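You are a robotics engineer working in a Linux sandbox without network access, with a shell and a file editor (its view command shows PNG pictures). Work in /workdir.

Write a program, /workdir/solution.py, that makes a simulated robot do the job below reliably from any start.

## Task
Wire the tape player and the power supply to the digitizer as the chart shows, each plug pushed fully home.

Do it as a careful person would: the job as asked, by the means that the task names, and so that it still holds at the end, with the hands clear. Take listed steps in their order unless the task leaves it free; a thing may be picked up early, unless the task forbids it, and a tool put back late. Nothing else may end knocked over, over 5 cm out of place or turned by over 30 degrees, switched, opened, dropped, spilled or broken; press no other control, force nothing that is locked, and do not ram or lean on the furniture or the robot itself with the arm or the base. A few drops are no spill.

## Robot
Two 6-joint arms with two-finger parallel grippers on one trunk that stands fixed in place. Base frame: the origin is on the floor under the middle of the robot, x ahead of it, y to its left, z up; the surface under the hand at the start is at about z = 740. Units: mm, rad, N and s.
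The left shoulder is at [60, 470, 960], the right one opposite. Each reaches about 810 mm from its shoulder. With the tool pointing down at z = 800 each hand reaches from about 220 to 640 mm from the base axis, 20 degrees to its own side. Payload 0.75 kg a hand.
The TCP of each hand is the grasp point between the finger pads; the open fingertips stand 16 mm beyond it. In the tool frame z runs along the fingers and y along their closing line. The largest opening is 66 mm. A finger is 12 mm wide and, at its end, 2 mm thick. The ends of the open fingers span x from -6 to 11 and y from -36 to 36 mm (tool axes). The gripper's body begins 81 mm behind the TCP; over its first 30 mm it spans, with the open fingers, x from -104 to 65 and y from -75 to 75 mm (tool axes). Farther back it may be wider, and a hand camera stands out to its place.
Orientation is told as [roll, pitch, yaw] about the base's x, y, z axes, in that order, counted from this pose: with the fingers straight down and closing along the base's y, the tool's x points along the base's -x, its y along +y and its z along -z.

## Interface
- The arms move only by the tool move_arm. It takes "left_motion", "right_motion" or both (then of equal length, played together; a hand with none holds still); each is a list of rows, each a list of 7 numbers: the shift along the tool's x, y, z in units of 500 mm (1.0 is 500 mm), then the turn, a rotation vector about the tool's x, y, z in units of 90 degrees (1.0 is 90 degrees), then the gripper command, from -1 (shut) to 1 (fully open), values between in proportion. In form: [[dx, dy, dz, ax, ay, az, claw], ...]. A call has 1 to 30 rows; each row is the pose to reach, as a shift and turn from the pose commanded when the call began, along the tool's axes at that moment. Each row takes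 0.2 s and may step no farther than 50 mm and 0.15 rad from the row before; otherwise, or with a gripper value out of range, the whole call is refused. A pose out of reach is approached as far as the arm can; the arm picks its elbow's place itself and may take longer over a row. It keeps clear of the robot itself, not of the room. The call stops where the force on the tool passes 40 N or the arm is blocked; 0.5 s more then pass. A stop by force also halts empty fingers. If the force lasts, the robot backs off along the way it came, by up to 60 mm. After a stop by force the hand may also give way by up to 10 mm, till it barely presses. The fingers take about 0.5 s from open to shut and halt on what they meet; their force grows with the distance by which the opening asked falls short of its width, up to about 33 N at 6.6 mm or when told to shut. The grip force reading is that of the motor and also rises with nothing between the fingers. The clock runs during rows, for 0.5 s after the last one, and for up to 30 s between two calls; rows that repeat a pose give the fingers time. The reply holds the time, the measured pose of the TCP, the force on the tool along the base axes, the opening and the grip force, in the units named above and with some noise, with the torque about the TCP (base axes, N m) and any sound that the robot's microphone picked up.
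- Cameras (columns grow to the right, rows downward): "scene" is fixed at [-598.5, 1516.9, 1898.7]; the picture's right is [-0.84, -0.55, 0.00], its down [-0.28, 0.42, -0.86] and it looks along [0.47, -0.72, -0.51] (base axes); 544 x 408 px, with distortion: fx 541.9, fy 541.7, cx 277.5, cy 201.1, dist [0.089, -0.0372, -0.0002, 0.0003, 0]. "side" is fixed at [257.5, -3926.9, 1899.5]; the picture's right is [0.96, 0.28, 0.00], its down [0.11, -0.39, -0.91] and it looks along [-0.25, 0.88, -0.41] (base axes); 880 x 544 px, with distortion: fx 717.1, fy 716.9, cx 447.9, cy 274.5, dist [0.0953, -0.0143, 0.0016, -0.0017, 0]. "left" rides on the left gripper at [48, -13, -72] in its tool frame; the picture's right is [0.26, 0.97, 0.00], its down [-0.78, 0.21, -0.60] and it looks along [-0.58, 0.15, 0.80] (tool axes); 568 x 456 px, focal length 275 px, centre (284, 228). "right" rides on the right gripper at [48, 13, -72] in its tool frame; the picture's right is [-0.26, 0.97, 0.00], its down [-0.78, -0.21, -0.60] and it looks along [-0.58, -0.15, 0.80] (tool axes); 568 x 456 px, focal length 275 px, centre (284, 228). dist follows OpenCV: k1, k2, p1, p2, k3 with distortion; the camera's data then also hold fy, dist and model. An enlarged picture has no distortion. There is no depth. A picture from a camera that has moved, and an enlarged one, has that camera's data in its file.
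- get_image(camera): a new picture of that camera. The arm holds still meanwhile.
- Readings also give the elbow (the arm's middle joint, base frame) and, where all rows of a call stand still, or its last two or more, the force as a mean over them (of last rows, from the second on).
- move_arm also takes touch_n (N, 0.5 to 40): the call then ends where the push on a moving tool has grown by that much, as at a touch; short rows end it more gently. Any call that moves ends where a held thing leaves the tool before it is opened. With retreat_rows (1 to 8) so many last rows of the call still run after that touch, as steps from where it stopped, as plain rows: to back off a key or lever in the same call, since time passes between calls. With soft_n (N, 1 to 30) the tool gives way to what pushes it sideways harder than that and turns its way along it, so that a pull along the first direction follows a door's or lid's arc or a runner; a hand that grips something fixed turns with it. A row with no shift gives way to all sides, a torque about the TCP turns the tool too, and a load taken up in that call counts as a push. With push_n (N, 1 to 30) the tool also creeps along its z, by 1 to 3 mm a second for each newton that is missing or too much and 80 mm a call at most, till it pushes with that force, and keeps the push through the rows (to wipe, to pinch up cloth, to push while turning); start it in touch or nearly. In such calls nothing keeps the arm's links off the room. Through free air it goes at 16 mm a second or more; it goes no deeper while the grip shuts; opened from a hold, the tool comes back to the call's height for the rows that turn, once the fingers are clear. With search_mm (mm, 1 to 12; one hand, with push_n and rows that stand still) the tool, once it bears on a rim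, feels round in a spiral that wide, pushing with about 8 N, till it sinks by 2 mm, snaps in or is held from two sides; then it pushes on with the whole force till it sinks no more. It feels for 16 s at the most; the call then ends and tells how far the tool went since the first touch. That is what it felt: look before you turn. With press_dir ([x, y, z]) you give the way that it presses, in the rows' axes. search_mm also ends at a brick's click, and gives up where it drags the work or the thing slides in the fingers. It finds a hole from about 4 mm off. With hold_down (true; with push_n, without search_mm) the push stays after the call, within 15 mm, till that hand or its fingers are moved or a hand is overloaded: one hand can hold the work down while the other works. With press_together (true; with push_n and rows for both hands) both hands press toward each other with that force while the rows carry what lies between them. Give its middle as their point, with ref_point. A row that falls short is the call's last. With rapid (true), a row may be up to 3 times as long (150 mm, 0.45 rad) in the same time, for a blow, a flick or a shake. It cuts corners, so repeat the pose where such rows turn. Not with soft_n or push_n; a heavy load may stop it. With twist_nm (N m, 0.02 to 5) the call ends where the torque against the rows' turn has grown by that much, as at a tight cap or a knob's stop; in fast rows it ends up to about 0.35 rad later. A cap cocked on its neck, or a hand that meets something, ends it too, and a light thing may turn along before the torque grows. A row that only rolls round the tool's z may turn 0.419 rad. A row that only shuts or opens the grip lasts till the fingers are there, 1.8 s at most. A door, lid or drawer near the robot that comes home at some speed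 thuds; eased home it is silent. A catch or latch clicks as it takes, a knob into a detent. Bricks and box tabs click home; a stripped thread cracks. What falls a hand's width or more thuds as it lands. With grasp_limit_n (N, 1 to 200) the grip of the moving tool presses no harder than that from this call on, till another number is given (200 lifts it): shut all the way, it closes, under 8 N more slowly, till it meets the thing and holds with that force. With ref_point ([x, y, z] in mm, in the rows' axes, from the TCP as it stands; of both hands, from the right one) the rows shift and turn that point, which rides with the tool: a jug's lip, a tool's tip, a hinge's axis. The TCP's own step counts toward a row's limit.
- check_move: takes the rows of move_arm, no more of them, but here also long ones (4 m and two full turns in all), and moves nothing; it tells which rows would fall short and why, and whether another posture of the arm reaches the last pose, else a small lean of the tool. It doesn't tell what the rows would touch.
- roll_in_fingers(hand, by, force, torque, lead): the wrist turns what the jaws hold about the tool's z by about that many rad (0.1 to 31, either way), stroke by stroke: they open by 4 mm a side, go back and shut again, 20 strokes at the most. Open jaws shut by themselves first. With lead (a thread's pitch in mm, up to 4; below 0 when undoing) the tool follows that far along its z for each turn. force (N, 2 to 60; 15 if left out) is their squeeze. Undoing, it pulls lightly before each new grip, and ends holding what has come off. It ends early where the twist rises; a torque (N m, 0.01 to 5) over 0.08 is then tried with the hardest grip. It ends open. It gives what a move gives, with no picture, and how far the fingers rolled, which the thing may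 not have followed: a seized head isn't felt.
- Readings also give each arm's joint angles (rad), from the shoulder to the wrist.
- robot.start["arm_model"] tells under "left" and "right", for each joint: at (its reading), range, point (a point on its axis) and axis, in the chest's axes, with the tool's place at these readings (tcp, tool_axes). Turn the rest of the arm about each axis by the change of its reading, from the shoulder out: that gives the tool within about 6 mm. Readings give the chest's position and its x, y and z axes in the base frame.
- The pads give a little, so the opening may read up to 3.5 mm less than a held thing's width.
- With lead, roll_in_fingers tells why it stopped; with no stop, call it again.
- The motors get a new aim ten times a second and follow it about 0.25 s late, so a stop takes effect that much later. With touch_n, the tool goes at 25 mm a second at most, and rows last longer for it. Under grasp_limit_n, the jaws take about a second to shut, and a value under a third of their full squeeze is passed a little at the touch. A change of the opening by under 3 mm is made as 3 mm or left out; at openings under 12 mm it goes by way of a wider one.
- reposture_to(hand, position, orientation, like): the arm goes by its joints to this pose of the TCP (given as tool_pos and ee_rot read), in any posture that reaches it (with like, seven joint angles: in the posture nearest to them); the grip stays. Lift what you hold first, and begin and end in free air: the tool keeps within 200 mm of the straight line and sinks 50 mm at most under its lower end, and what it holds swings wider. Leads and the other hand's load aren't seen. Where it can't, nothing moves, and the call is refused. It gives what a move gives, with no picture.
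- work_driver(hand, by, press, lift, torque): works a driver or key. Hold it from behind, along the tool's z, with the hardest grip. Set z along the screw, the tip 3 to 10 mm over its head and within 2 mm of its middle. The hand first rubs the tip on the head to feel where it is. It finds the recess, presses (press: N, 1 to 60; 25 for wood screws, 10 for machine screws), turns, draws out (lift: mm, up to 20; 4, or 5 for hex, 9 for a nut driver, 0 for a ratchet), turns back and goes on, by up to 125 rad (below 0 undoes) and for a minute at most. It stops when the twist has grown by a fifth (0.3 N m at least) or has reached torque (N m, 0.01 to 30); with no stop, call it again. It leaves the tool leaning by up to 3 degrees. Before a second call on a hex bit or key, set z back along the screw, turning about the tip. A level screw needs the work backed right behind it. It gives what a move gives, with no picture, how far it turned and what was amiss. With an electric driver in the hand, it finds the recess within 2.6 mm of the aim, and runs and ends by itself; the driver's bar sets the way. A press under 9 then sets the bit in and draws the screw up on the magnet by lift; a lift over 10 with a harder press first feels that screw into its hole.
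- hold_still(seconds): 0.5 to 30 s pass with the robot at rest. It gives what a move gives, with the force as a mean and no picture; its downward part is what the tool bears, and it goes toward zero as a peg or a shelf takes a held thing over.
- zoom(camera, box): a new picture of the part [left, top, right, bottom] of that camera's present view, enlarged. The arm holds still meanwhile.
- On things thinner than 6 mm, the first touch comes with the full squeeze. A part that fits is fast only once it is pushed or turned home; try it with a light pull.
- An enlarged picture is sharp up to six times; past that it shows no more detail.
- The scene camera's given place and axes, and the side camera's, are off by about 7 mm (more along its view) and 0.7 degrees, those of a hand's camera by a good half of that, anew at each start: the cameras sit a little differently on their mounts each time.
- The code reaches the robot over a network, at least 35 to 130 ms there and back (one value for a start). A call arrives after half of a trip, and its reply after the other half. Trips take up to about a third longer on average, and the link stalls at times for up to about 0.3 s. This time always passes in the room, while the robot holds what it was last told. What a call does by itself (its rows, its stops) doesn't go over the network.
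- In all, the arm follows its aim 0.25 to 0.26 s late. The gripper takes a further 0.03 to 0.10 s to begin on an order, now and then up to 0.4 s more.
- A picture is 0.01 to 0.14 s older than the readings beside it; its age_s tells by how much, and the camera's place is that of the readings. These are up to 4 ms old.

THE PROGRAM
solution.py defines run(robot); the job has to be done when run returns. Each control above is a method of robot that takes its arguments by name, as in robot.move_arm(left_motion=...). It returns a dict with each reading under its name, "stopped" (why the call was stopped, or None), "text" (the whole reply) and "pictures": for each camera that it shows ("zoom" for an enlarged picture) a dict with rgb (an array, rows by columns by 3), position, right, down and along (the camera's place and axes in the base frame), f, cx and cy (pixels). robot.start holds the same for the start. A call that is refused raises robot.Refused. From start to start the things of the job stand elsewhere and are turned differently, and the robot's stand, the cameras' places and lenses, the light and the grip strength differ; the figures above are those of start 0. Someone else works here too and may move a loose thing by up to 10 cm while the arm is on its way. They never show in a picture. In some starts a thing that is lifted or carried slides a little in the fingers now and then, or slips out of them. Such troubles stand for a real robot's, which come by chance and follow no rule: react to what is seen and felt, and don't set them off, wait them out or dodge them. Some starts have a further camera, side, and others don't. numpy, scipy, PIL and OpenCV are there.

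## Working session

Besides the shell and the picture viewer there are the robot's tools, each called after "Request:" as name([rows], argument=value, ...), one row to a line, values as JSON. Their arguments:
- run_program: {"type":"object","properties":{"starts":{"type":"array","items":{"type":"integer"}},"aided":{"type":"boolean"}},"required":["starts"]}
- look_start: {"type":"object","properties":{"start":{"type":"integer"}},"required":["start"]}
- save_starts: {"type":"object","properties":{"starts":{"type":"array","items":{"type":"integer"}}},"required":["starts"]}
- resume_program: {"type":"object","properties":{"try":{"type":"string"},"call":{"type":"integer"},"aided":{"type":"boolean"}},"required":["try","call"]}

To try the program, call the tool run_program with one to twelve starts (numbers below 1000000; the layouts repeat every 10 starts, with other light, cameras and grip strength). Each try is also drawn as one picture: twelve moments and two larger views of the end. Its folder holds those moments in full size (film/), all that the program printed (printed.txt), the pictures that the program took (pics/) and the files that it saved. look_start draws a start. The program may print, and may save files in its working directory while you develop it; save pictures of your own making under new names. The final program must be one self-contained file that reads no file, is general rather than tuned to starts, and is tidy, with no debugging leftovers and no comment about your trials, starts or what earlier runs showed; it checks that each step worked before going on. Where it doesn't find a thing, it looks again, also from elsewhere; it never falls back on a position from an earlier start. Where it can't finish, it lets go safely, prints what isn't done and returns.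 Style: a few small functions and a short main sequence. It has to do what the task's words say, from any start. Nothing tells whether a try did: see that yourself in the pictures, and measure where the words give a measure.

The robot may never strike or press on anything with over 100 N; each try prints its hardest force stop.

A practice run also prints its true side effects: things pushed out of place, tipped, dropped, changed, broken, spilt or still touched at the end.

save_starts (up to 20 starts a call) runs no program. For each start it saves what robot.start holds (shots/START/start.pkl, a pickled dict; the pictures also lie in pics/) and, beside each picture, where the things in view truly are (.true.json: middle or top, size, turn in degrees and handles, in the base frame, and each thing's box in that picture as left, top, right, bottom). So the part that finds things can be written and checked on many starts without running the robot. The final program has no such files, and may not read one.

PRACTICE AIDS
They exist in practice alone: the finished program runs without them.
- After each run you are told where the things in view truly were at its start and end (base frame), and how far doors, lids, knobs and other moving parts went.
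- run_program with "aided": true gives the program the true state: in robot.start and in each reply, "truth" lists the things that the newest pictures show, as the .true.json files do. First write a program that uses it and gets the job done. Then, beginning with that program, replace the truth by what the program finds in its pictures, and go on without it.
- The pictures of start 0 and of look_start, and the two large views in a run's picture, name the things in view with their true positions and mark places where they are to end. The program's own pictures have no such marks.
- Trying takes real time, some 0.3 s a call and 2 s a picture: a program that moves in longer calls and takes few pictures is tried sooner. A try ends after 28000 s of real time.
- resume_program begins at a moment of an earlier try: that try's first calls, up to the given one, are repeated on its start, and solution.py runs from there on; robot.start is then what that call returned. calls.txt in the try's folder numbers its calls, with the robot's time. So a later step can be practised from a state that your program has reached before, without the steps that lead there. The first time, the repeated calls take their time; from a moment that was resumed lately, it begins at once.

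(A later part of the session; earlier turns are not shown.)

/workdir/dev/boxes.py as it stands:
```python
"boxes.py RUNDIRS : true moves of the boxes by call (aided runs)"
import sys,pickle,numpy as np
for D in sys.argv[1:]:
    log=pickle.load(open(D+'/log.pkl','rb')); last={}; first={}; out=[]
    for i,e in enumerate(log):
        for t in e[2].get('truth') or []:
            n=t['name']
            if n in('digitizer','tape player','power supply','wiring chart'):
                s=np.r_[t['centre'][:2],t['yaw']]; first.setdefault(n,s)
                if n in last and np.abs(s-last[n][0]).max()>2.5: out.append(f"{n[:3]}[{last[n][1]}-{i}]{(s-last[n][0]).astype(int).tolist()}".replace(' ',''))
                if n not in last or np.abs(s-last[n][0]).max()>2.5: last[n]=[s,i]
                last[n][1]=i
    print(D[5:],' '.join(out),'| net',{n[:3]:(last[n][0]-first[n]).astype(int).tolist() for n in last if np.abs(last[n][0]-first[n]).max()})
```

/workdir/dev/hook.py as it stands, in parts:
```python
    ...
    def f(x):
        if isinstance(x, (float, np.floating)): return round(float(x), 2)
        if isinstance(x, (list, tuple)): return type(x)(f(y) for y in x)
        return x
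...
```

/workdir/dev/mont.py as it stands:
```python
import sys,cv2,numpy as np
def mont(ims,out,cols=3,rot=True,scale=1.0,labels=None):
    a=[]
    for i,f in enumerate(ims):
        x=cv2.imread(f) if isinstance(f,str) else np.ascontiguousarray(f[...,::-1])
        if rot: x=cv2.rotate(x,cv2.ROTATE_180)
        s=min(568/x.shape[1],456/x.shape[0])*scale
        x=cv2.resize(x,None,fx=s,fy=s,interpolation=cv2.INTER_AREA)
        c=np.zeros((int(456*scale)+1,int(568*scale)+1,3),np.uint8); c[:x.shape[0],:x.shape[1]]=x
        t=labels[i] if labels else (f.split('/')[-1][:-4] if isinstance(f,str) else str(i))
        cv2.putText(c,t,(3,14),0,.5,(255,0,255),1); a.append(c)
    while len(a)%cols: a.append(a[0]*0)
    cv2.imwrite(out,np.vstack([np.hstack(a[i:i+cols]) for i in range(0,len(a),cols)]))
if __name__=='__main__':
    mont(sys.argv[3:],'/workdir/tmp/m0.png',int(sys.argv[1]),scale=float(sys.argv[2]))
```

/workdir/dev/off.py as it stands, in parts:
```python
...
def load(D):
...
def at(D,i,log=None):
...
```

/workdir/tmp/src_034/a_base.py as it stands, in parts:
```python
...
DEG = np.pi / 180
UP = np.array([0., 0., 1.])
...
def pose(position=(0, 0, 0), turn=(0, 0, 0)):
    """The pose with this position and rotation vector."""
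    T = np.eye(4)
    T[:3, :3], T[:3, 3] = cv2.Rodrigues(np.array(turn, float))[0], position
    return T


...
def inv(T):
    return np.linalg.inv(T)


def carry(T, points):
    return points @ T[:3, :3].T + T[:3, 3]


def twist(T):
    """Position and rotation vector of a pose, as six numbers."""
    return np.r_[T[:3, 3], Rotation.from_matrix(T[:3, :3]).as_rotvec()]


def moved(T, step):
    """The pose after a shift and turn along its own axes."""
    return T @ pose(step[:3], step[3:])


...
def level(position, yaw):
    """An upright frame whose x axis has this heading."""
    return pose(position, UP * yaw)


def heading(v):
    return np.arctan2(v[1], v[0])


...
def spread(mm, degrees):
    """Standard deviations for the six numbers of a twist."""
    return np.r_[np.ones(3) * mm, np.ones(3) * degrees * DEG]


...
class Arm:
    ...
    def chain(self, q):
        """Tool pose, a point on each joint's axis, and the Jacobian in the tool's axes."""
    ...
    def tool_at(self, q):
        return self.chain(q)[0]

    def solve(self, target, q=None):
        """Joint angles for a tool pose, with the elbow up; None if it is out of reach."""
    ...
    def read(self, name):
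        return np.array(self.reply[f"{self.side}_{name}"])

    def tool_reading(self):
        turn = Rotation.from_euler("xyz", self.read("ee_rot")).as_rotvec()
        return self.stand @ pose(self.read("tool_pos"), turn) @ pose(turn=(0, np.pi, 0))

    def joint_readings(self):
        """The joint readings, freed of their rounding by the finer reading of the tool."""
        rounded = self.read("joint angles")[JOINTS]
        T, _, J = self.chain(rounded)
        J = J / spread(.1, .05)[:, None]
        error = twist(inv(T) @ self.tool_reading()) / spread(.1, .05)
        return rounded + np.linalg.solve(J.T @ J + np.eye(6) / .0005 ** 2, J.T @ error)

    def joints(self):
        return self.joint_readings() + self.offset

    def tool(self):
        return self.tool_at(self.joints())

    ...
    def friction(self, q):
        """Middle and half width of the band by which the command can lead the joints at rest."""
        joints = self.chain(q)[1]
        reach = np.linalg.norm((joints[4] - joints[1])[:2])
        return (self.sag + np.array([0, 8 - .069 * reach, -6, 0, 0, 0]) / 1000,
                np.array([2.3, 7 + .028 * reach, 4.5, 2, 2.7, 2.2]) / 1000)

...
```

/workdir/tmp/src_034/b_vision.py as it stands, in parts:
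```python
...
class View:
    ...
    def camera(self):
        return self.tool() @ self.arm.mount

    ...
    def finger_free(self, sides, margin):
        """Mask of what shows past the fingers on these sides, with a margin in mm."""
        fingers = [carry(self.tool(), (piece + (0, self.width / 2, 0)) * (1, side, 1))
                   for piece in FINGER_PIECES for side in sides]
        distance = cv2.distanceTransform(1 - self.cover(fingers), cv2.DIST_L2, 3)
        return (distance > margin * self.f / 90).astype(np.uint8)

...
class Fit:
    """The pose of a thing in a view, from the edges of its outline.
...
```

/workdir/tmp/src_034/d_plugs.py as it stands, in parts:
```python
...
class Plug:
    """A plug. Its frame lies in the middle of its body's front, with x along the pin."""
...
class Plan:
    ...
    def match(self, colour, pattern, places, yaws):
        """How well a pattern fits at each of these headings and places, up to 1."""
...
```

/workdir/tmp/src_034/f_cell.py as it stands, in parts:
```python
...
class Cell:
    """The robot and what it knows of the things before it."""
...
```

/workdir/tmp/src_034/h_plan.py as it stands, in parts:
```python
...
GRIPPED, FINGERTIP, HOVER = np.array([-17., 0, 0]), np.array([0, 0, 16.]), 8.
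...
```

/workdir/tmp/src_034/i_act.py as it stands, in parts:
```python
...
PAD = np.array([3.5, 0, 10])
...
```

```bash
cd /workdir && cat > tmp/t23.py <<'E'
"re-fit held plugs with pivot guesses"
exec(open('/workdir/dev/off.py').read())
for D in sys.argv[1:]:
    log=pickle.load(open(D+'/log.pkl','rb')); F=pickle.load(open(D+'/fits.pkl','rb')); out='';col=None;t0=time.time();n=0
    for l in open(D+'/notes.txt').read().split('\n'):
        m=re.match(r'\[(\d+)\] (JOB|AGAIN|tip) (\S+)',l)
        if not m: continue
        i=int(m[1])
        if m[2]!='tip': col=m[3]; continue
        f0=[f for f in F if f[0]==i][0]; n+=1
        if f0[3].mean()>.8: continue
        cell,v=at(D,i,log); p=Plug(col,None); g=v.camera()@f0[1]; clear=v.finger_free([np.sign(v.arm.mount[1,3])],.2)
        fs=[Fit(v,p.outline,g@pose(GRIPPED,(0,a*DEG,0))@pose(-GRIPPED),spread((1,.2,.5),(.2,2,.3)),2*v.f/90,clear) for a in (0,-5,5,-10,10,-15,15)]
        best=max(fs,key=lambda f:f.count)
        d=twist(pose(-GRIPPED)@inv(g)@best.pose()@pose(GRIPPED))/spread(1,1)
        if abs(d[4])>1.5 or abs(d[0])>1 or abs(d[5])>1.5: out+=f' {i}{col[0]}:{f0[3].sum()}>{best.count}({d[0]:.0f},{d[4]:.0f})'
    print(D[-7:],n,round((time.time()-t0)/n,2),out,flush=True)
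E
(python3 tmp/t23.py runs/034_start2{0,1,2,3} > tmp/o1.txt & python3 tmp/t23.py runs/034_start2{4,5,6,7,8,9} > tmp/o2.txt; wait); cat tmp/o1.txt tmp/o2.txt
```

```text
start20 47 0.04 
start21 96 0.13  118b:56>55(1,-2) 575y:68>68(-0,2)
start22 56 0.0 
start23 270 0.2  383y:67>67(-1,1) 575b:64>58(0,-2) 581b:59>56(-0,-4) 583b:56>58(-0,-11) 584b:54>56(-0,-11) 589b:57>55(-0,3) 594b:48>54(-1,12) 599b:54>54(-0,4) 601b:54>56(-0,-10) 603b:54>56(1,-16) 605b:49>57(0,-4) 612b:56>54(1,-5) 617b:51>51(1,-5) 619b:52>53(1,-5) 621b:53>56(0,-5) 627b:51>52(0,-4) 629b:57>52(1,-5) 633b:54>52(0,-5) 648b:59>58(0,-4) 663b:57>54(1,2) 669b:55>58(-0,4) 670b:54>55(-0,4) 671b:56>57(-0,5) 872w:49>62(0,-8) 874w:49>60(0,-9) 876w:51>62(0,-8) 878w:51>61(1,-10) 880w:47>60(2,-9) 882w:44>47(0,2) 887w:47>52(-0,2) 892w:48>49(-0,3) 896w:45>47(0,-4) 898w:51>54(0,2) 902w:50>52(0,2) 911w:52>53(-1,3) 913w:60>59(-1,-2) 922w:59>61(0,-3) 924w:59>59(-0,-3) 926w:61>61(0,-2) 977w:45>65(0,-7) 979w:42>62(1,-7) 981w:43>66(1,-7) 983w:42>64(1,-8) 985w:44>64(1,-8) 987w:44>60(0,-8) 990w:43>61(1,-8) 992w:39>70(1,-16) 994w:40>69(1,-15) 996w:40>69(1,-15) 998w:45>63(1,-16) 1000w:42>56(1,-16) 1002w:41>56(1,-16) 1007w:43>54(1,-16) 1012w:46>68(1,-16) 1017w:41>56(1,-15) 1019w:41>52(1,-11) 1021w:39>50(1,-11) 1023w:39>49(0,-11) 1026w:37>49(-0,-11) 1028w:53>57(0,2) 1037w:64>61(-0,-3) 1043w:60>63(0,-2) 1137r:42>64(1,-11) 1139r:45>52(1,-10) 1154r:63>64(-1,6) 1158r:64>65(0,-4) 1168r:61>62(1,-2) 1170r:59>58(1,-2) 1172r:61>57(1,-2) 1174r:60>58(1,-2) 1176r:68>64(0,-2) 1546b:58>56(1,3) 1626y:48>52(2,16)
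start24 125 0.07  537b:55>58(-1,-3) 550b:42>44(0,-4)
start25 124 0.12  371r:32>50(0,-9) 373r:40>45(1,-9) 376r:38>47(0,-9) 378r:34>49(0,-12) 380r:31>51(1,-14) 382r:30>55(1,-14) 384r:35>56(1,-17) 386r:38>41(0,-17) 395r:38>55(1,-19) 397r:32>36(1,3) 399r:28>37(0,7) 401r:29>37(1,-13) 403r:30>36(1,-8) 408r:29>45(-0,-8) 410r:37>46(-0,-8) 412r:39>49(-0,-7) 414r:41>47(0,-4) 418r:42>45(-1,-8) 420r:43>48(-1,-13) 672b:42>49(0,5)
start26 78 0.13  241b:49>54(0,-3) 249b:48>50(-0,-5)
start27 60 0.14  126b:63>60(1,-2) 317b:72>67(-0,-2)
start28 148 0.09  196b:41>54(0,-4) 209b:43>54(-0,-3) 222b:48>56(-0,-4) 253b:50>56(-0,-2) 267b:55>53(-0,-3) 348b:37>62(-2,-7) 350b:35>49(-2,-6) 707b:59>59(-1,-4) 736b:60>62(-0,-3)
start29 59 0.1 
```

```bash
cd /workdir && cat > dev/lag.py <<'E'
"lag.py RUNDIR side from to: per move, joint change and command lead (mrad), model band, tool shift"
exec(open('/workdir/dev/off.py').read())
D=sys.argv[1]; k=int(sys.argv[2]); a,b=int(sys.argv[3]),int(sys.argv[4]); log=pickle.load(open(D+'/log.pkl','rb')); last=None
f=lambda v:' '.join('%5.1f'%x for x in v)
for i in range(a,b):
    if log[i][0]!='move_arm' or ('left','right')[k]+'_motion' not in log[i][1]: continue
    cell,_=at(D,i,log); arm=cell.arms[k]; aim=log[i+1][3]['arms'][k][2]; arm.sag=log[i][3]['sag'][k]; q=arm.joint_readings(); m,w=arm.friction(arm.joints())
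    if last is not None: print(i,len(list(log[i][1].values())[0]),'dq',f((q-last[0])[:5]*1e3),'| lead',f((aim-q)[:5]*1e3),'| mid',f(m[1:3]*1e3),'band',f(w[1:3]*1e3),'| d',f(carry(arm.tool(),PAD)-last[1]))
    last=q,carry(arm.tool(),PAD)
print(arm.joints(),arm.tool()[:3,3])
E
python3 dev/lag.py runs/034_start23 0 860 935
```

```text
863 5 dq  -8.9 108.2 -28.7  40.7 -127.8 | lead  -0.4  -5.4  -9.1   1.3 -10.1 | mid -29.8  -5.9 band  22.0   4.5 | d  13.9  -7.1 -43.2
864 6 dq   2.5  89.6 -82.3   4.9  -7.6 | lead   2.3  -4.7 -15.0  -4.6  -7.0 | mid -29.6  -5.4 band  22.3   4.5 | d   7.9  -8.3 -26.4
866 4 dq  -7.7  33.4 -67.9  45.7  35.4 | lead  -1.5  -5.4 -17.0  -1.9   2.8 | mid -29.1  -7.4 band  22.5   4.5 | d   7.9  -3.7  -0.1
867 3 dq  -0.5   4.2  -9.7   0.3   6.6 | lead   1.3  -9.1  -9.4  -6.9  -2.7 | mid -28.7  -9.5 band  22.6   4.5 | d   0.9  -0.4   0.2
868 7 dq   3.5  -1.0   0.1 -18.2  -0.1 | lead   0.1 -54.4   1.3  10.4  -9.6 | mid -29.9  -7.6 band  22.6   4.5 | d  -0.5  -0.8   0.6
869 3 dq  -2.2  -0.5   7.3  12.1  -6.6 | lead  -3.4 -54.7  -4.2   5.5  -4.5 | mid -30.7  -5.9 band  22.5   4.5 | d  -0.4   1.0  -1.7
871 5 dq  -0.6  27.2 -57.6  -8.1  42.0 | lead   1.2  -4.4 -27.1  -0.3  -6.0 | mid -31.7  -7.0 band  22.7   4.5 | d   4.3  -2.4  -1.1
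873 5 dq   1.9   0.8  -7.5 -11.0  11.9 | lead   2.0 -36.4 -16.5   6.0  -5.6 | mid -31.8  -7.0 band  22.8   4.5 | d  -0.3  -0.4   0.9
875 5 dq   0.7  -0.0  -8.7  -3.2  15.4 | lead   3.3 -15.5 -16.4  -1.1 -10.8 | mid -31.8  -7.0 band  22.8   4.5 | d  -0.3  -0.3   1.5
877 5 dq   0.3   6.2 -12.5  -1.9  10.7 | lead   3.1 -15.4 -14.0  -1.1  -8.5 | mid -31.9  -7.0 band  22.8   4.5 | d   0.5  -0.5  -0.6
879 5 dq  -0.1   6.9 -15.1   0.4  17.5 | lead   3.6 -17.6 -12.4  -3.1 -15.3 | mid -32.0  -7.0 band  22.9   4.5 | d   0.0  -0.2  -1.0
881 13 dq  -9.1 -22.0  35.9  50.7  -4.9 | lead  -3.0 -59.7   7.8  13.7 -15.7 | mid -31.8  -7.0 band  22.8   4.5 | d  -3.2   4.3   1.6
883 8 dq   2.4  10.7 -37.7   0.9  31.1 | lead  -0.3  -6.7 -15.3  10.2   5.0 | mid -34.2  -3.8 band  22.9   4.5 | d   1.5  -3.9   3.9
884 3 dq  -4.1  -0.1   0.0  11.8   2.2 | lead  -1.6  -4.8 -18.1   0.1   6.0 | mid -32.3  -6.6 band  22.9   4.5 | d   0.7   1.5  -0.1
885 3 dq   2.2   1.1  -2.3  -9.5   2.9 | lead   1.7  -4.0 -18.6   2.4   5.8 | mid -30.5  -9.4 band  22.9   4.5 | d  -0.4  -0.5  -0.3
886 3 dq   0.4   0.4  -0.6   6.5   0.2 | lead  -1.0  -3.0 -19.8   0.5   7.1 | mid -29.0 -11.3 band  22.9   4.5 | d  -0.5  -0.8   0.0
888 3 dq  -4.5   7.6 -15.9   9.3  20.7 | lead  -0.7  -4.8 -15.8  -4.2  -2.3 | mid -27.9 -12.9 band  22.9   4.5 | d   0.8   1.6  -1.3
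889 5 dq   1.8   1.8  -9.1  -0.2   0.0 | lead   3.0 -29.5   2.9 -11.1 -10.5 | mid -27.9 -12.2 band  23.0   4.5 | d   1.0  -2.2   2.4
890 6 dq   1.5  -0.4  -2.5 -12.0   4.0 | lead  -0.7 -52.1   8.6  -2.0 -17.4 | mid -27.9  -9.0 band  23.0   4.5 | d   0.1   0.1   0.7
891 3 dq  -0.1  -1.4   6.8  -0.0  -8.6 | lead  -2.8 -51.2   5.1   3.8 -11.9 | mid -28.4  -5.8 band  23.0   4.5 | d   0.0   0.3  -0.7
893 3 dq  -0.1  -1.4  13.1   0.1  -5.9 | lead  -3.7 -53.2   1.2   7.9  -7.0 | mid -28.3  -3.3 band  22.9   4.5 | d  -1.8   1.4  -3.6
894 3 dq  -0.2  -0.5   1.0  -0.1   0.3 | lead  -4.1 -53.4  -4.3  10.7  -0.6 | mid -29.1  -3.3 band  22.9   4.5 | d  -0.1   0.3  -0.1
895 3 dq  -1.3  -0.7  -0.8  10.2   2.0 | lead  -3.3 -53.3  -8.0   3.3  -1.3 | mid -29.6  -3.3 band  22.9   4.5 | d  -0.1  -0.2   0.7
897 5 dq  -0.1  30.8 -57.8 -10.0  40.0 | lead  -0.1  -7.8 -15.8   4.9 -11.3 | mid -30.4  -3.4 band  23.1   4.5 | d   3.2  -1.8  -3.0
899 5 dq   0.2   0.6  -9.1  -2.0  14.0 | lead   2.0 -33.9 -13.4   0.4  -6.8 | mid -30.4  -3.4 band  23.1   4.5 | d  -0.1  -0.1   1.5
901 5 dq  -0.0   4.5 -11.6  -2.1  12.3 | lead   2.7 -11.4 -12.1   1.4  -8.6 | mid -30.5  -3.4 band  23.1   4.5 | d   0.2  -0.1   0.1
903 5 dq   0.1   5.1 -10.7  -1.9  11.5 | lead   2.5 -13.3 -14.1   1.3  -7.9 | mid -30.6  -3.4 band  23.2   4.5 | d  -0.0  -0.0  -0.6
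905 5 dq   0.4   2.0 -10.6  -1.5  14.2 | lead   2.9 -20.8 -15.2   0.5 -10.1 | mid -30.6  -3.4 band  23.2   4.5 | d  -0.2  -0.3   1.2
907 10 dq   1.4 -21.5  42.0  -4.9  -8.9 | lead   1.3 -54.8  -6.1   0.9  -3.1 | mid -30.4  -3.4 band  23.1   4.5 | d  -5.0   3.2  -1.0
909 8 dq  -2.0  13.2 -28.6   5.4   8.5 | lead  -2.0  -5.1 -14.3   6.0   0.9 | mid -31.1  -6.3 band  23.2   4.5 | d   3.6  -1.7   1.4
910 3 dq   0.6   5.4  -9.7   0.9   7.3 | lead   2.4  -9.5  -5.9   3.4  -8.6 | mid -30.0  -7.7 band  23.2   4.5 | d  -0.1  -0.8  -0.7
912 5 dq   0.3  37.1 -69.2  -4.7  47.7 | lead   0.2  -9.8 -17.6   0.9 -10.5 | mid -31.5  -5.2 band  23.3   4.5 | d   2.5  -2.2  -3.6
914 14 dq  -2.9 -22.8  29.1  10.5   8.9 | lead  -1.3 -63.7  12.9   2.2  -6.0 | mid -31.3  -5.2 band  23.3   4.5 | d  -3.8   3.3   3.3
916 5 dq   0.1   0.2 -11.9   0.1   1.9 | lead   0.1 -35.1   1.1  -2.7 -12.3 | mid -34.6  -2.0 band  23.3   4.5 | d   2.2  -1.6   4.5
917 5 dq   0.0  -1.7  13.8  -5.8  -9.0 | lead   0.1 -56.7  -0.7   2.0  -5.2 | mid -34.5   1.1 band  23.3   4.5 | d  -0.9   1.7  -3.4
918 7 dq  -0.4   0.5 -10.7   4.0  13.1 | lead   0.5 -10.1  -1.5   3.1 -11.2 | mid -34.1  -1.4 band  23.3   4.5 | d   0.1  -0.6   2.5
919 3 dq  -0.0   3.2   0.4   1.8  -3.4 | lead   0.5 -13.1   8.9  -1.1 -16.4 | mid -33.8   0.3 band  23.3   4.5 | d  -0.1  -0.1  -2.0
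921 5 dq   1.2  43.9 -83.6 -10.4  46.4 | lead  -1.5 -10.2 -16.4   4.7  -7.0 | mid -35.3   2.0 band  23.5   4.5 | d   4.3  -3.1  -2.3
923 5 dq   0.1   7.0 -17.4  -3.6  17.1 | lead  -2.1 -15.0  -5.0   4.4 -16.0 | mid -35.4   2.0 band  23.5   4.5 | d   0.1   0.1   0.1
925 5 dq   0.1  23.5 -44.5  -3.6  31.3 | lead  -0.1 -23.6  -0.1   2.9 -25.3 | mid -35.6   2.0 band  23.6   4.5 | d   0.9  -0.6  -2.0
927 5 dq  -0.2  20.5 -43.1  -2.9  33.1 | lead  -2.1 -19.8  -7.4   5.5 -24.3 | mid -35.8   2.0 band  23.7   4.5 | d   0.7  -0.2  -0.7
929 5 dq  -0.0  11.2 -17.4  -2.2   9.0 | lead  -0.7  -9.9 -37.4   2.2   1.1 | mid -35.9   2.0 band  23.7   4.5 | d   0.5  -0.1  -1.9
931 14 dq  -2.4 -131.8 272.0  12.0 -138.1 | lead  -1.1 -60.1   5.5   5.6 -11.2 | mid -34.5   2.0 band  23.1   4.5 | d -15.7  13.0  -1.9
932 19 dq 187.2 -386.3 896.5 -1319.1 -113.9 | lead   1.2  -6.2   8.1 -11.6  -9.1 | mid -25.9   1.6 band  19.2   4.5 | d -113.2  98.6  -4.7
933 6 dq  -1.6  51.6  -4.9 -115.7 -29.2 | lead   2.9   8.8  -1.8   9.6  -9.8 | mid -25.8   1.6 band  19.2   4.5 | d   2.7  -3.6 -19.3
934 4 dq  -1.2   0.6  -1.1  12.6  -1.1 | lead   1.8 -23.2   3.2  -6.9  -7.5 | mid -22.7   2.0 band  19.2   4.5 | d  -0.4   0.6  -0.9
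[ 0.79  0.72  1.72 -1.33  0.54  1.97] [504.96 165.3  771.38]
```

```bash
cd /workdir && cat > tmp/t24.py <<'E'
exec(open('/workdir/dev/off.py').read())
rows=[]
for r,D in enumerate(sorted(glob.glob('/workdir/runs/034_*'))):
    log=pickle.load(open(D+'/log.pkl','rb')); N=open(D+'/notes.txt').read()
    cell,_=at(D,len(log)-1,log); last={}
    for i in range(1,len(log)-1):
        e=log[i]
        if e[0] not in('move_arm','reposture_to'): continue
        k=int('right_motion' in e[1] or e[1].get('hand')=='right'); arm=cell.arms[k]; st=log[i+1][3]
        arm.stand=st['stand']; arm.offset=st['arms'][k][0]; arm.reply=e[2]; q=arm.joint_readings(); aim=st['arms'][k][2]
        if k in last and e[0]=='move_arm' and not e[2]['stopped'] and i>60:
            R=np.array(list(e[1].values())[0]); glide=len(R)>=3 and np.abs(R[-1]-R[-3]).max()<1e-9 and np.abs(R[0]-R[1]).max()>1e-9 or len(R)==3
            T,P,J=arm.chain(q+arm.offset); ax=(T[:3,:3]@J[3:]).T
            pts=[P[2],P[4],carry(T,np.array([0,0,-100.])),carry(T,np.array([-50,0,-100.]))]
            tau=np.array([[np.cross(p-P[j],-UP)@ax[j] for p in pts] for j in range(6)]); tau[2:,0]=0; tau[3:,1]=0
            reach=np.linalg.norm((P[4]-P[1])[:2])
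            rows.append(dict(r=r,k=k,i=i,glide=glide,dq=q-last[k][0],da=aim-last[k][1],lead=aim-q,tau=tau,reach=reach,sag=log[i][3]['sag'][k],n=len(R),q=q,w=e[2][arm.side+'_grip_width']))
        last[k]=q,aim
pickle.dump(rows,open('/workdir/tmp/lag.pkl','wb')); print(len(rows),sum(x['glide'] for x in rows))
E
python3 tmp/t24.py
cat > tmp/t25.py <<'E'
import pickle,numpy as np
np.set_printoptions(precision=3,suppress=True,linewidth=200)
R=[x for x in pickle.load(open('/workdir/tmp/lag.pkl','rb')) if x['glide']]
def rfit(X,y):
    w=np.ones(len(y))
    for _ in range(20):
        c=np.linalg.lstsq(X*w[:,None],y*w,rcond=None)[0]; e=y-X@c; s=1.48*np.median(np.abs(e)); w=1/np.sqrt(1+(e/2/s)**2)
    return c,s,e
for j in range(6):
    S=[x for x in R if .003<abs(x['dq'][j])<.12 and x['n']<14]
    s=np.array([np.sign(x['dq'][j]) for x in S]); y=np.array([x['lead'][j]*1e3 for x in S]); G=np.array([x['r']*2+x['k'] for x in S]); O=np.eye(20)[G]
    tau=np.array([x['tau'][j] for x in S]); reach=np.array([x['reach'] for x in S]); big=np.array([min(abs(x['dq'][j])*1e3,40) for x in S])
    t=tau@np.array([.5,.6,1,0])/100
    print('joint',j,len(S),'tau range',np.percentile(t,[2,50,98]))
    for name,X in dict(const=np.c_[s,O],reach=np.c_[s,s*reach/100,reach/100,O],tau=np.c_[s,s*abs(t),t,O],taubig=np.c_[s,s*abs(t),t,s*big/10,O],full=np.c_[s,s*abs(t),tau/100,O],per=np.c_[s*abs(t),t,O*s[:,None],O]).items():
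        c,sd,e=rfit(X,y); print('  ',name,round(sd,2),c[:-20].round(2) if name!='per' else c[:-20].round(1))
    print('   offsets',rfit(np.c_[s,s*abs(t),t,O],y)[0][-20:].round(1))
E
python3 tmp/t25.py
```

```text
4567 3372
joint 0 1038 tau range [-0.094  0.001  0.054]
   const 1.81 [2.31]
   reach 1.77 [ 2.45 -0.03 -0.11]
   tau 1.8 [ 2.43 -4.67  7.77]
   taubig 1.83 [ 2.19 -3.81  7.26  0.11]
   full 1.79 [   2.44   -5.05 -183.66   59.51  -13.35   62.02]
   per 1.71 [10.3  7.5  2.2  1.7  2.6  3.1  1.7  1.8  1.1  0.7  1.3  2.1  1.8  1.9  2.4  2.5  1.9  2.1  2.5  2.5  2.2  2.4]
   offsets [-0.5 -0.2  0.1 -0.1 -0.1  0.1  0.6  0.8 -0.2 -0.5  0.5  0.1 -0.2 -0.4 -0.6  0.  -0.8  0.4  1.  -0.2]
joint 1 1346 tau range [ 5.253  9.359 11.477]
   const 4.83 [19.59]
   reach 3.02 [ 5.42  3.13 -6.08]
   tau 2.85 [ 6.84  1.52 -2.97]
   taubig 2.84 [ 6.53  1.53 -2.97  0.08]
   full 2.87 [ 6.9   1.51 -1.54 -2.54 -1.83 -0.46]
   per 2.8 [ 1.4 -2.9  9.4  7.5  8.7  9.   7.8  8.5  9.2  6.5  8.3  8.8  8.7  7.7  6.9  8.3  9.2  8.1 11.2  7.9  7.   7.2]
   offsets [1.3 0.6 0.8 1.4 0.9 1.1 0.8 0.4 0.7 1.1 0.9 0.5 0.  0.3 1.1 0.3 7.5 0.7 0.2 1. ]
joint 2 1389 tau range [2.012 4.273 5.28 ]
   const 5.33 [5.27]
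   reach 5.33 [ 6.7  -0.31 -0.38]
   tau 5.34 [ 5.87 -0.15 -0.83]
   taubig 5.29 [ 4.98 -0.2  -0.89  0.51]
   full 5.33 [ 5.9  -0.16 -0.    0.02 -0.8  -0.32]
   per 5.02 [ 0.1 -0.8  6.3  3.7  4.7  6.   4.4  4.9  4.1  6.3  3.6  6.   4.2  4.5  6.4  5.5  6.6  7.1 12.6  4.8  7.2  3.9]
   offsets [-2.5 -0.6 -2.3 -2.5 -4.1 -0.1 -0.9 -0.2 -2.2 -1.5 -1.7 -0.5  1.  -1.3 -1.4 -1.  -1.7 -1.3 -1.9 -2. ]
joint 3 1501 tau range [-0.321  0.16   0.506]
   const 3.96 [1.71]
   reach 4.04 [ 2.46 -0.16  0.26]
   tau 3.66 [ 0.99  2.1  -9.94]
   taubig 3.65 [  0.31   1.83 -10.06   0.39]
   full 3.67 [  0.99   2.13  -0.    -0.   -12.05   1.29]
   per 3.64 [  1.9 -10.1   0.3   1.4   1.7   0.8   0.6   1.1   1.    1.5   0.1   1.5   0.2   1.4   0.2   1.7   1.6   1.6   4.6   1.4   0.3   0.5]
   offsets [ 0.7 -0.5 -0.4  1.1 -0.2 -0.1  0.5  0.2  0.  -0.2 -0.5  0.4 -0.8 -0.3  0.8  0.4  1.6 -0.   0.7 -0.1]
joint 4 1537 tau range [-0.541  0.026  0.646]
   const 4.8 [2.79]
   reach 4.73 [ 4.36 -0.33 -1.32]
   tau 4.63 [ 3.   -0.61 -3.98]
   taubig 4.6 [ 1.15 -0.05 -3.73  0.68]
   full 4.67 [ 2.98 -0.61 -0.   -0.   -5.11  0.67]
   per 4.67 [-0.3 -3.9  1.4  1.6  2.3  4.3  3.1  3.1  2.9  3.3  1.7  3.9  2.   3.7  2.4  3.5  3.5  3.2  3.5  3.3  3.8  1.3]
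   offsets [-1.  -1.4 -1.1 -0.9 -0.2 -2.  -0.6  0.3 -0.2 -1.9 -1.2 -1.6 -1.8 -2.  -1.8 -2.3  0.4 -1.1 -1.7 -0.7]
joint 5 1484 tau range [-0. -0.  0.]
   const 5.05 [1.57]
   reach 5.09 [ 4.39 -0.58 -0.38]
   tau 5.09 [    1.67 -1285.12 -1852.68]
   taubig 4.8 [    0.19 -1912.35 -1750.32     0.75]
   full 5.03 [    1.67 -1212.42    -0.       0.    -953.97    -1.64]
   per 4.88 [-6346.1 -1742.4     1.7     2.6     2.4     1.7     1.2     2.7     1.2     2.1     1.8     1.6     0.9     2.3     0.8     2.2     4.7     1.8     3.3     3.      1.3     2.4]
   offsets [-0.6  0.5  1.3 -0.5 -0.4  2.3 -0.3 -0.   1.1 -1.2 -0.2 -0.1  1.5  0.7 -0.4 -0.7 -1.2  0.6  1.1 -0.9]
```

```bash
cd /workdir && cat > tmp/t26.py <<'E'
"which reading of the rows gives the steadiest joint leads?"
exec(open('/workdir/dev/off.py').read())
def rfit(X,y):
    w=np.ones(len(y))
    for _ in range(20):
        c=np.linalg.lstsq(X*w[:,None],y*w,rcond=None)[0]; e=y-X@c; s=1.48*np.median(np.abs(e)); w=1/np.sqrt(1+(e/2/s)**2)
    return c,s,e
units=np.r_[[500]*3,[np.pi/2]*3]
out={}
for D in ['/workdir/runs/034_start23','/workdir/runs/034_start26']:
  log=pickle.load(open(D+'/log.pkl','rb'))
  for hyp in ('cmd','meas','meas_shift'):
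    cell=Cell(types.SimpleNamespace(start=log[0][2])); C={};last={};M={}
    for i in range(1,len(log)-1):
        e=log[i]
        if e[0] not in('move_arm','reposture_to'): continue
        k=int('right_motion' in e[1] or e[1].get('hand')=='right'); arm=cell.arms[k]; arm.reply=e[2]; q=arm.joint_readings()
        if e[0]=='reposture_to': C[k]=arm.tool_at(log[i+1][3]['arms'][k][2])
        elif e[2]['stopped'] or 'out of reach' in e[2]['text']: C.pop(k,None)
        elif k in C:
            R=np.array(list(e[1].values())[0]); s=R[-1,:6]*units; A=M[k][:3,:3]; T=C[k].copy()
            if hyp=='cmd': T=moved(T,s)
            else:
                T[:3,3]+=A@s[:3]; T[:3,:3]=pose(turn=A@s[3:])[:3,:3]@T[:3,:3] if hyp=='meas' else T[:3,:3]@pose(turn=s[3:])[:3,:3]
            C[k]=T; a=arm.solve(T,q)
            glide=len(R)>=3 and np.abs(R[-1]-R[-3]).max()<1e-9 and np.abs(R[0]-R[1]).max()>1e-9 or len(R)==3
            if a is not None and glide and len(R)<14:
                P=arm.chain(q)[1]; out.setdefault(hyp,[]).append((q-last[k],a-q,np.linalg.norm((P[4]-P[1])[:2]),q,np.abs(twist(inv(arm.tool_at(q))@arm.tool_reading())/spread(1,.0573)).max()))
        last[k]=q; M[k]=arm.tool_reading()
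for hyp,R in out.items():
    dq,lead,reach,q,err=map(np.array,zip(*R)); r=[];E=np.full(dq.shape,np.nan)
    for j in range(6):
        m=(abs(dq[:,j])>.003)&(abs(dq[:,j])<.12); s=np.sign(dq[m,j]); c,sd,e=rfit(np.c_[s,s*reach[m],reach[m],s*0+1],lead[m,j]*1e3); r.append(sd); E[m,j]=e
    print(hyp,len(R),np.array(r),'model error',np.percentile(err,[50,90,99]))
    if hyp=='cmd':
        print(np.ma.corrcoef(np.ma.masked_invalid(np.clip(E,-12,12)).T).round(2)); pickle.dump((dq,lead,q,E),open('/workdir/tmp/lag2.pkl','wb'))
E
python3 tmp/t26.py
```

```text
cmd 714 [2.01 3.27 7.52 4.36 5.24 4.75] model error [0.82 1.33 1.79]
[[1.0 0.02 0.03 -0.28 -0.04 0.41]
 [0.02 1.0 -0.62 -0.05 0.51 0.02]
 [0.03 -0.62 1.0 -0.11 -0.82 0.17]
 [-0.28 -0.05 -0.11 1.0 0.16 -0.9]
 [-0.04 0.51 -0.82 0.16 1.0 -0.19]
 [0.41 0.02 0.17 -0.9 -0.19 1.0]]
meas 714 [ 8.8  24.35 37.68 39.39 43.96 34.57] model error [0.82 1.33 1.79]
meas_shift 714 [ 3.65 22.19 31.85  9.17 16.4  12.71] model error [0.82 1.33 1.79]
```

```bash
cd /workdir && cat >> tmp/t26.py <<'E'
dq,lead,q,E=pickle.load(open('/workdir/tmp/lag2.pkl','rb')); arm=cell.arms[0]
ok=~np.isnan(E[:,1:]).any(axis=1); E0=np.nan_to_num(E)
X=np.array([arm.chain(a)[2]@e/1e3 for a,e in zip(q[ok],E0[ok])]); print(ok.sum(),'cartesian sd',1.48*np.median(np.abs(X),axis=0)*[1,1,1,1e3,1e3,1e3])
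for j in range(6):
    for d in (1,2,5):
        m=~np.isnan(E[d:,j])&~np.isnan(E[:-d,j]); print(j,d,np.corrcoef(np.clip(E[d:,j][m],-12,12),np.clip(E[:-d,j][m],-12,12))[0,1].round(2),end=' | ')
    print()
for j,by in ((2,2),(3,4),(5,4)):
    for lo,hi in ((0,.6),(.6,.8),(.8,1.1),(1.1,1.5),(1.5,3)):
        m=(q[:,by]>lo)&(q[:,by]<hi)&~np.isnan(E[:,j]); print(j,lo,m.sum(),(1.48*np.median(abs(E[m,j]))).round(1) if m.any() else '',end=' | ')
    print()
print(log[900][1], log[901][1]); print(log[901][2]['text'])
E
python3 tmp/t26.py | tail -24
```

```text
cmd 714 [2.01 3.27 7.52 4.36 5.24 4.75] model error [0.82 1.33 1.79]
[[1.0 0.02 0.03 -0.28 -0.04 0.41]
 [0.02 1.0 -0.62 -0.05 0.51 0.02]
 [0.03 -0.62 1.0 -0.11 -0.82 0.17]
 [-0.28 -0.05 -0.11 1.0 0.16 -0.9]
 [-0.04 0.51 -0.82 0.16 1.0 -0.19]
 [0.41 0.02 0.17 -0.9 -0.19 1.0]]
meas 714 [ 8.8  24.35 37.68 39.39 43.96 34.57] model error [0.82 1.33 1.79]
meas_shift 714 [ 3.65 22.19 31.85  9.17 16.4  12.71] model error [0.82 1.33 1.79]
156 cartesian sd [1.38 0.68 1.02 2.62 3.05 2.9 ]
0 1 0.28 | 0 2 0.1 | 0 5 0.11 | 
1 1 0.16 | 1 2 0.14 | 1 5 0.06 | 
2 1 0.32 | 2 2 0.23 | 2 5 0.21 | 
3 1 0.28 | 3 2 0.16 | 3 5 -0.0 | 
4 1 0.28 | 4 2 0.24 | 4 5 0.23 | 
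5 1 0.22 | 5 2 0.15 | 5 5 -0.09 | 
2 0 23 52.0 | 2 0.6 43 12.3 | 2 0.8 142 8.2 | 2 1.1 80 7.1 | 2 1.5 100 4.1 | 
3 0 97 7.3 | 3 0.6 129 4.9 | 3 0.8 114 3.3 | 3 1.1 66 3.6 | 3 1.5 22 3.0 | 
5 0 108 8.5 | 5 0.6 124 4.7 | 5 0.8 100 3.8 | 5 1.1 53 3.4 | 5 1.5 15 4.0 | Traceback (most recent call last):
  File "/workdir/tmp/t26.py", line 48, in <module>
    print(log[900][1], log[901][1]); print(log[901][2]['text'])
          ~~~^^^^^
IndexError: list index out of range
```

```bash
cd /workdir && cat > tmp/t27.py <<'E'
exec(open('/workdir/dev/off.py').read())
L=pickle.load(open('/workdir/tmp/layouts.pkl','rb'))
log=pickle.load(open('/workdir/runs/008_start0/log.pkl','rb'))
for s,T in L.items():
    cell=Cell(types.SimpleNamespace(start=log[0][2])); out=''
    for b in cell.boxes:
        t=[t for t in T if t['name']==b.name][0]; b.frame=level((*t['centre'][:2],740),(t['yaw']+90)*DEG)@pose((-b.depth/2,0,0))
        out+=f" {b.name[:3]} {b.frame[:2,3].round()} {heading(b.frame[:3,0])/DEG:.0f}"
    d=cell.digitizer; c=carry(d.frame,np.array([5,115,75.]))
    print(s,out,'| corner',c.round(),np.linalg.norm(c-cell.arms[0].shoulder).round())
    if s==8: print([(t['name'],np.round(t['centre']).tolist(),np.round(t['size']).tolist(),round(t['yaw'])) for t in T])
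print(cell.arms[0].limits, cell.arms[0].shoulder)
E
python3 tmp/t27.py; ls runs/034_start28 runs/034_start28/film
```

```text
0  tap [495. 267.] 7 dig [489. -68.] 2 pow [ 509. -286.] -16 | corner [490.  47. 815.] 621.0
1  tap [489. 221.] -1 dig [ 493. -114.] -4 pow [ 452. -310.] -28 | corner [506.   0. 815.] 664.0
2  tap [664.  69.] -40 dig [ 423. -157.] -40 pow [ 299. -323.] -42 | corner [501. -72. 815.] 714.0
3  tap [692. 101.] -37 dig [ 442. -118.] -40 pow [ 284. -235.] -53 | corner [520. -33. 815.] 697.0
4  tap [663.  46.] -44 dig [ 406. -170.] -41 pow [ 250. -323.] -59 | corner [485. -87. 815.] 715.0
5  tap [653. 123.] -45 dig [ 455. -147.] -48 pow [ 348. -326.] -61 | corner [544. -74. 815.] 742.0
6  tap [499. 253.] 2 dig [536. -86.] 8 pow [ 491. -275.] -25 | corner [525.  29. 815.] 657.0
7  tap [534. 267.] -3 dig [530. -71.] 2 pow [ 513. -288.] -1 | corner [531.  44. 815.] 652.0
8  tap [689. -26.] -49 dig [ 448. -271.] -51 pow [ 299. -415.] -44 | corner [ 540. -202.  815.] 839.0
runs/034_start28:
calls.txt
film
film.png
fits.pkl
log.pkl
notes.txt
pics
printed.txt
solution.py

runs/034_start28/film:
00_0s.png
01_52s.png
02_134s.png
03_221s.png
04_350s.png
05_536s.png
06_828s.png
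07_1029s.png
08_1271s.png
09_1566s.png
10_2142s.png
11_2412s.pngTraceback (most recent call last):
  File "/workdir/tmp/t27.py", line 11, in <module>
    if s==8: print([(t['name'],np.round(t['centre']).tolist(),np.round(t['size']).tolist(),round(t['yaw'])) for t in T])
                                                                       ~^^^^^^^^
KeyError: 'size'
```

View /workdir/runs/034_start28/film.png

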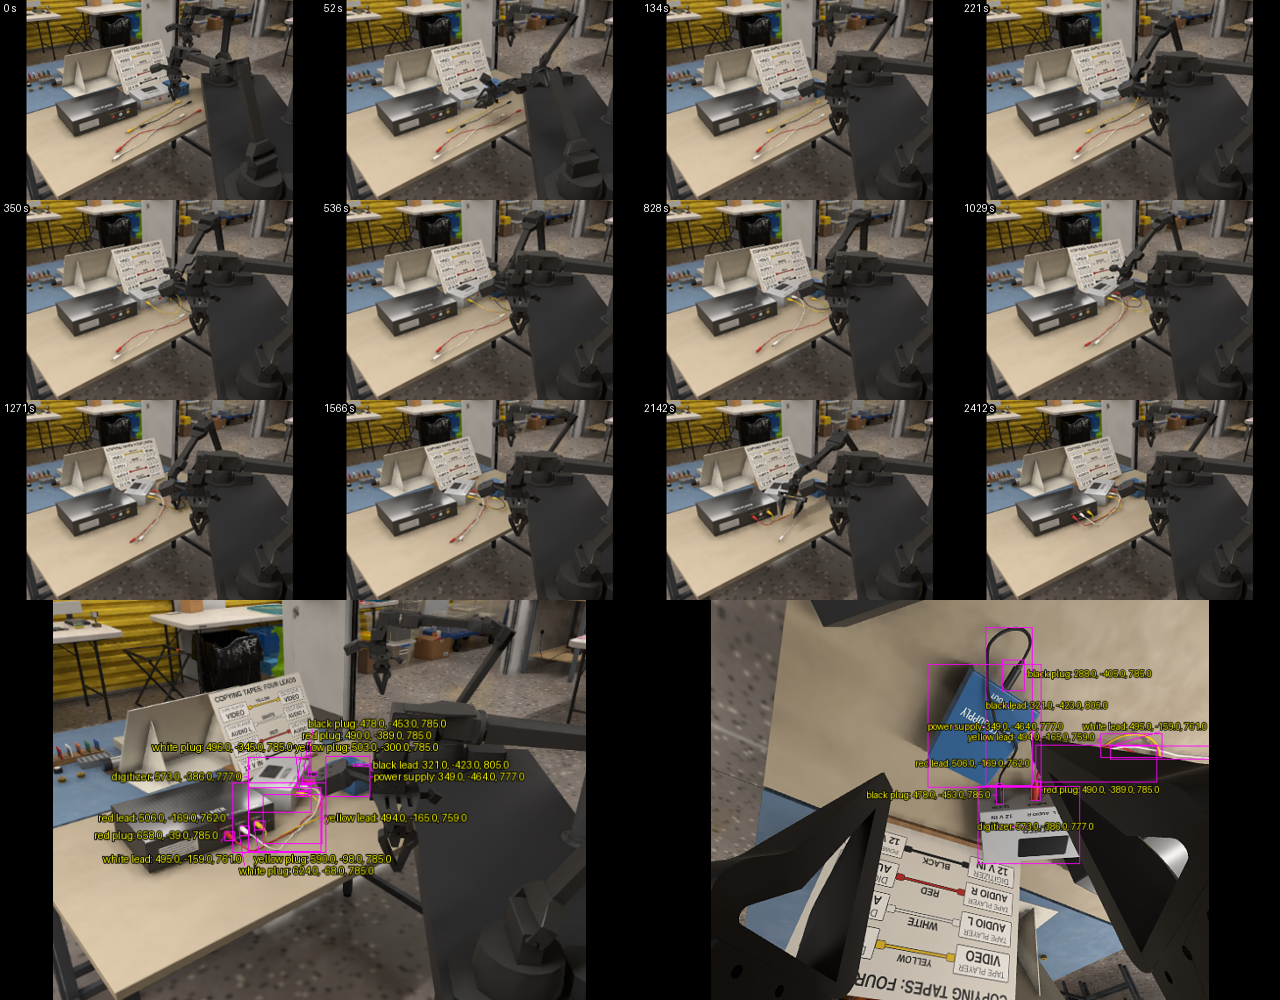

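```bash
cd /workdir && python3 dev/nn.py runs/034_start28 | cut -c1-900; python3 dev/boxes.py runs/034_start28
```

```text
[62] calibration 48 2 8 739 find(137,0.89,0.45,d=20,32)
[116] JOB yellow [ 327 -321 746 ] right 24 digitizer |[118] pick 32.01 0.0 0.0| find roll0 -12.4 -3.5 2.9 7.9 SNAP p17d2:17.0 14.8<2>
[165] JOB black [510 -23 750] right 24 digitizer |[176] descended 1.51 [ 0.9 -2.1 -0. ]| find roll0 -11.1 -2.9 2.9 4.8 p17d2:11.4(-1,-2) h0.6 7.1(0,-2)<4> -1.8 -1.7 -3.9 2.4 3.9 5.4 p17d4:15.7(-2,-3) h0.6 8.0<7> 6.5 -0.2<-2> 0.2 -2.9 1.6 4.7 p17d4:15.2(-3,-3) 6.0(-1,-1)<9> -2.3(-1,-2) -2.1(-1,-1) -4.0 2.8 4.0 5.0 p17d4:14.2(-3,-2) 5.5<9> -1.1 -0.9 -3.2 2.5 3.9 5.7 p17d4:14.1(-2,-2) 5.4<8> -2.3 -2.1 -3.9 2.6 4.0 5.5 gap[dig b]5.2 |[272] AGAIN black digitizer right| gap[dig b]5.2 5.3 p17d2:12.7(-2,-2) 6.9<5> gap[dig b]4.2 |[289] AGAIN black digitizer right| gap[dig b]4.2 6.7 p17d2:14.3(-3,-2) 7.2(-1,-2)<7> gap[dig b]4.8 |[306] AGAIN black digitizer right| gap[dig b]4.8 5.0 p17d2:14.4(-4,-0) 5.4<9> gap[dig b]4.8 |[323] AGAIN black digitizer right| gap[dig b]4.9 5.0 p17d2:12.0(-2,-2) 5.2<6> gap[dig b]5.6 |[339] AGAIN black digitizer right| gap[dig b]5.5 h0.6 8.0(-1,-2) p17d2:14.0(-4,-3) h0.6
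[448] JOB white [ 305 -153 746 ] right 24 digitizer |[451] pick 24.0 -20.0 0.0| |[459] descended 2.57 [2.7 0.1 1.3]| find roll0 -16.5 -3.3 3.3 7.2 p17d2:12.1 9.7<2> gap[dig w]4.9 |[484] AGAIN white digitizer right| gap[dig w]4.8 9.0 SNAP p17d2:15.9 13.4<2>
[517] JOB red [ 210 -216 746 ] right 24 digitizer |[522] pick 24.0 -20.0 0.0| |[531] descended 1.87 [ 0.3 -0.3 1.3]| find roll-10 -14.3 -3.3 3.7 7.8 SNAP p17d2:15.5 14.7
[574] JOB black [ 210 -371 746 ] right 16 digitizer |[577] pick 32.01 -20.0 0.0| |[585] descended 3.79 [ 2.7 -0.9 2.3]| find roll-10 -16.1 -4.6 1.2(-0,-2) 1.3 3.3 4.7 p17d2:10.2 4.0<6> gap[dig b]4.8 |[614] AGAIN black digitizer right| gap[dig b]4.8 5.2 p17d2:13.4(-3,0) 5.2<8> gap[dig b]4.9 |[634] AGAIN black digitizer right| gap[dig b]4.9 4.9 p17d2:12.5(-3,-1) 4.7<8> gap[dig b]5.3 |[649] AGAIN black digitizer right| gap[dig b]5.2 4.7 p17d2:12.6(-4,-0) 4.7<8> gap[dig b]5.3 |[667] AGAIN black digitizer right| gap[dig b]5.3 4.4 4.5 4.5 p17d2:11.3(-3,-1) 4.6<7> gap[dig b]5.5 |[686] AGAIN black digitizer right| gap[dig b]5.5 3.3 3.6 3.4 3.3 3.5 4.4<3> p17d2:13.8(-5,-2) 5.1<8> |[712] gap: box unclear 28 0.29| find(290,0.8,0.6,d=6,-4) gap[dig b]6.1 |[716] AGAIN black digitizer right| gap[dig b]6.2 3.4 3.7 3.7 4.3 4.4 4.5<2> p17d2:11.3(-4,-1) 3.9<8> gap[dig b]5.9 |[741] AGAIN black digitizer rig
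[800] PULL black [ 455 -461 746 ] right [ 382 -276 746 ] 24 [-46 50 0 ] |[807] pinch 2.8| |[814] pulled 2.8|
[839] PULL black [ 416 -437 746 ] right [ 309 -338 746 ] 24 [-12 190 0 ] |[847] descended 1.65 [0.2 0. 1.2]| |[848] !! move_arm stopped in row 1 (right hand): the force on the tool passed | |[848] TROUBLE stopped in row 1 (right hand): the force on the tool passed its limit| |[857] TROUBLE the black lead can't be drawn clear| gap[dig b]-1.6q0.14 gap[dig b]-1.3q0.13 gap[dig b]-1.1q0.14 gap[pow b]-1.4q0.14 gap[pow b]-1.0q0.16 gap[pow b]-1.0q0.14 |[926] TROUBLE the black lead can't be drawn clear| gap[dig b]-1.6q0.12 gap[dig b]-1.3q0.15 gap[dig b]-1.2q0.13 gap[pow b]-1.2q0.14 gap[pow b]-1.1q0.13 gap[pow b]-1.1q0.14
[978] PULL black [ 416 -436 746 ] right [ 323 -350 746 ] 24 [-26 183 0 ] |[988] descended 2.0 [-0.7 -2. 1. ]| |[989] pinch 2.8| |[1004] pulled 2.8|
[1015] PULL black [ 425 -272 746 ] right [ 348 -280 746 ] 24 [-51 -5 0 ] |[1021] descended 1.75 [ 1. -0.3 1.1]| |[1022] pinch 11.6| |[1028] pulled 11.6|
[1034] JOB black [ 425 -272 746 ] right 24 digitizer |[1036] TROUBLE the black plug does not lie as it did|
[1064] JOB black [ 297 -290 746 ] right 24 digitizer find roll-30 -12.8 -3.5 3.6 5.8 SNAP p17d2:14.4(-2,0) 9.5<5>
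[1095] JOB yellow [ 291 -202 746 ] right 24 tape player find roll30 -11.4 -3.6(-2,-1) -4.0 3.5 4.6 7.4 p20:10.1 9.8 SNAP p23:14.4 13.7
[1139] JOB red [542 103 746 ] left 24 False |[1143] pick 24.0 -20.0 0.0| |[1149] descended 1.9 [-0.3 0.3 1.3]| |[1151] laying down [413.9 -69. 746. ] -28.06|
[1180] JOB red [436 -23 746 ] right 16 tape player find roll49 -16.8<2> -3.8 1.5 4.9 8.0 SNAP p20:13.7 13.8
[1227] PULL black [ 438 -263 746 ] right [ 412 -270 746 ] 24 [-75 4 0 ] |[1235] pinch 5.2| |[1243] pulled 5.2|
[1250] JOB black [ 363 -252 746 ] right 42 power supply |[1252] pick 24.0 -10.0 0.0| find roll-10 -9.1 -2.5 4.0 6.1 SNAP p17d2:11.8 10.6
[1276] JOB white [503 84 746 ] right 42 tape player |[1279] pick 24.0 -10.0 0.0| |[1286] laying down [413.9 -69. 746. ] 116.14| |[1291] TROUBLE the white plug can't go into the tape player as it is held|
[1296] JOB white [517 -0 750] right 42 tape player |[1300] pick 24.0 0.0 -0.34| |[1309] descended 4.31 [1.1 1.7 2.9]| |[1312] laying down [413.9 -69. 746. ] 73.27| |[1317] TROUBLE the white plug can't go into the tape player as it is held|
[1322] JOB white [469 -26 750] right 42 tape player |[1326] pick 24.0 0.0 -0.34| |[1335] laying down [ 452.8 -108.4 746. ] 74.7| |[1340] TROUBLE the white plug can't go into the tape player as it is held|
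[1343] JOB white [ 485 -128 746 ] right 16 tape player |[1355] laying down [ 394.4 -128.1 746. ] -62.14| |[1360] TROUBLE the white plug can't go into the tape player as it is held|
[1363] JOB white [ 401 -130 746 ] right 16 tape player find roll30 -12.5 -5.0 -0.1(0,2) 2.7 7.6 p20:10.0 8.9 SNAP p23:14.5 13.2 gap[tap r]0.2 gap[tap w]0.2 gap[tap y]0.5 gap[dig y]0.2 gap[dig w]0.3 gap[dig r]-0.3 gap[dig b]-0.4 gap[pow b]-0.3
cpu 245 s, 524 pictures
034_start28 dig[194-195][3,-3,0] dig[207-208][2,-3,2] dig[220-221][3,-4,2] dig[236-237][3,-3,2] dig[251-252][3,-3,2] dig[282-283][2,-3,1] dig[299-300][4,-3,2] dig[316-317][4,-4,3] dig[332-333][3,-2,2] dig[348-349][2,-3,1] dig[375-376][6,-4,4] dig[400-401][4,-4,3] wir[400-401][8,-6,-1] dig[494-495][3,-3,-1] wir[549-550][2,-3,-1] dig[607-608][4,-1,1] wir[607-608][4,-3,0] dig[627-628][4,-4,3] wir[627-628][6,-5,-2] dig[642-643][3,-2,2] wir[642-643][5,-4,-1] dig[660-661][4,-3,2] wir[660-661][6,-6,1] dig[679-680][3,-1,2] wir[679-680][4,-3,1] dig[703-704][3,-2,1] wir[703-704][4,-3,0] dig[705-706][6,-2,3] wir[705-706][8,-5,1] wir[732-733][3,-3,0] dig[734-735][6,-2,3] wir[734-735][4,-3,0] dig[759-760][4,-1,2] wir[759-760][5,-3,0] wir[924-925][13,-28,9] | net {'dig': [79, -60, 42], 'wir': [72, -75, 7]}
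```

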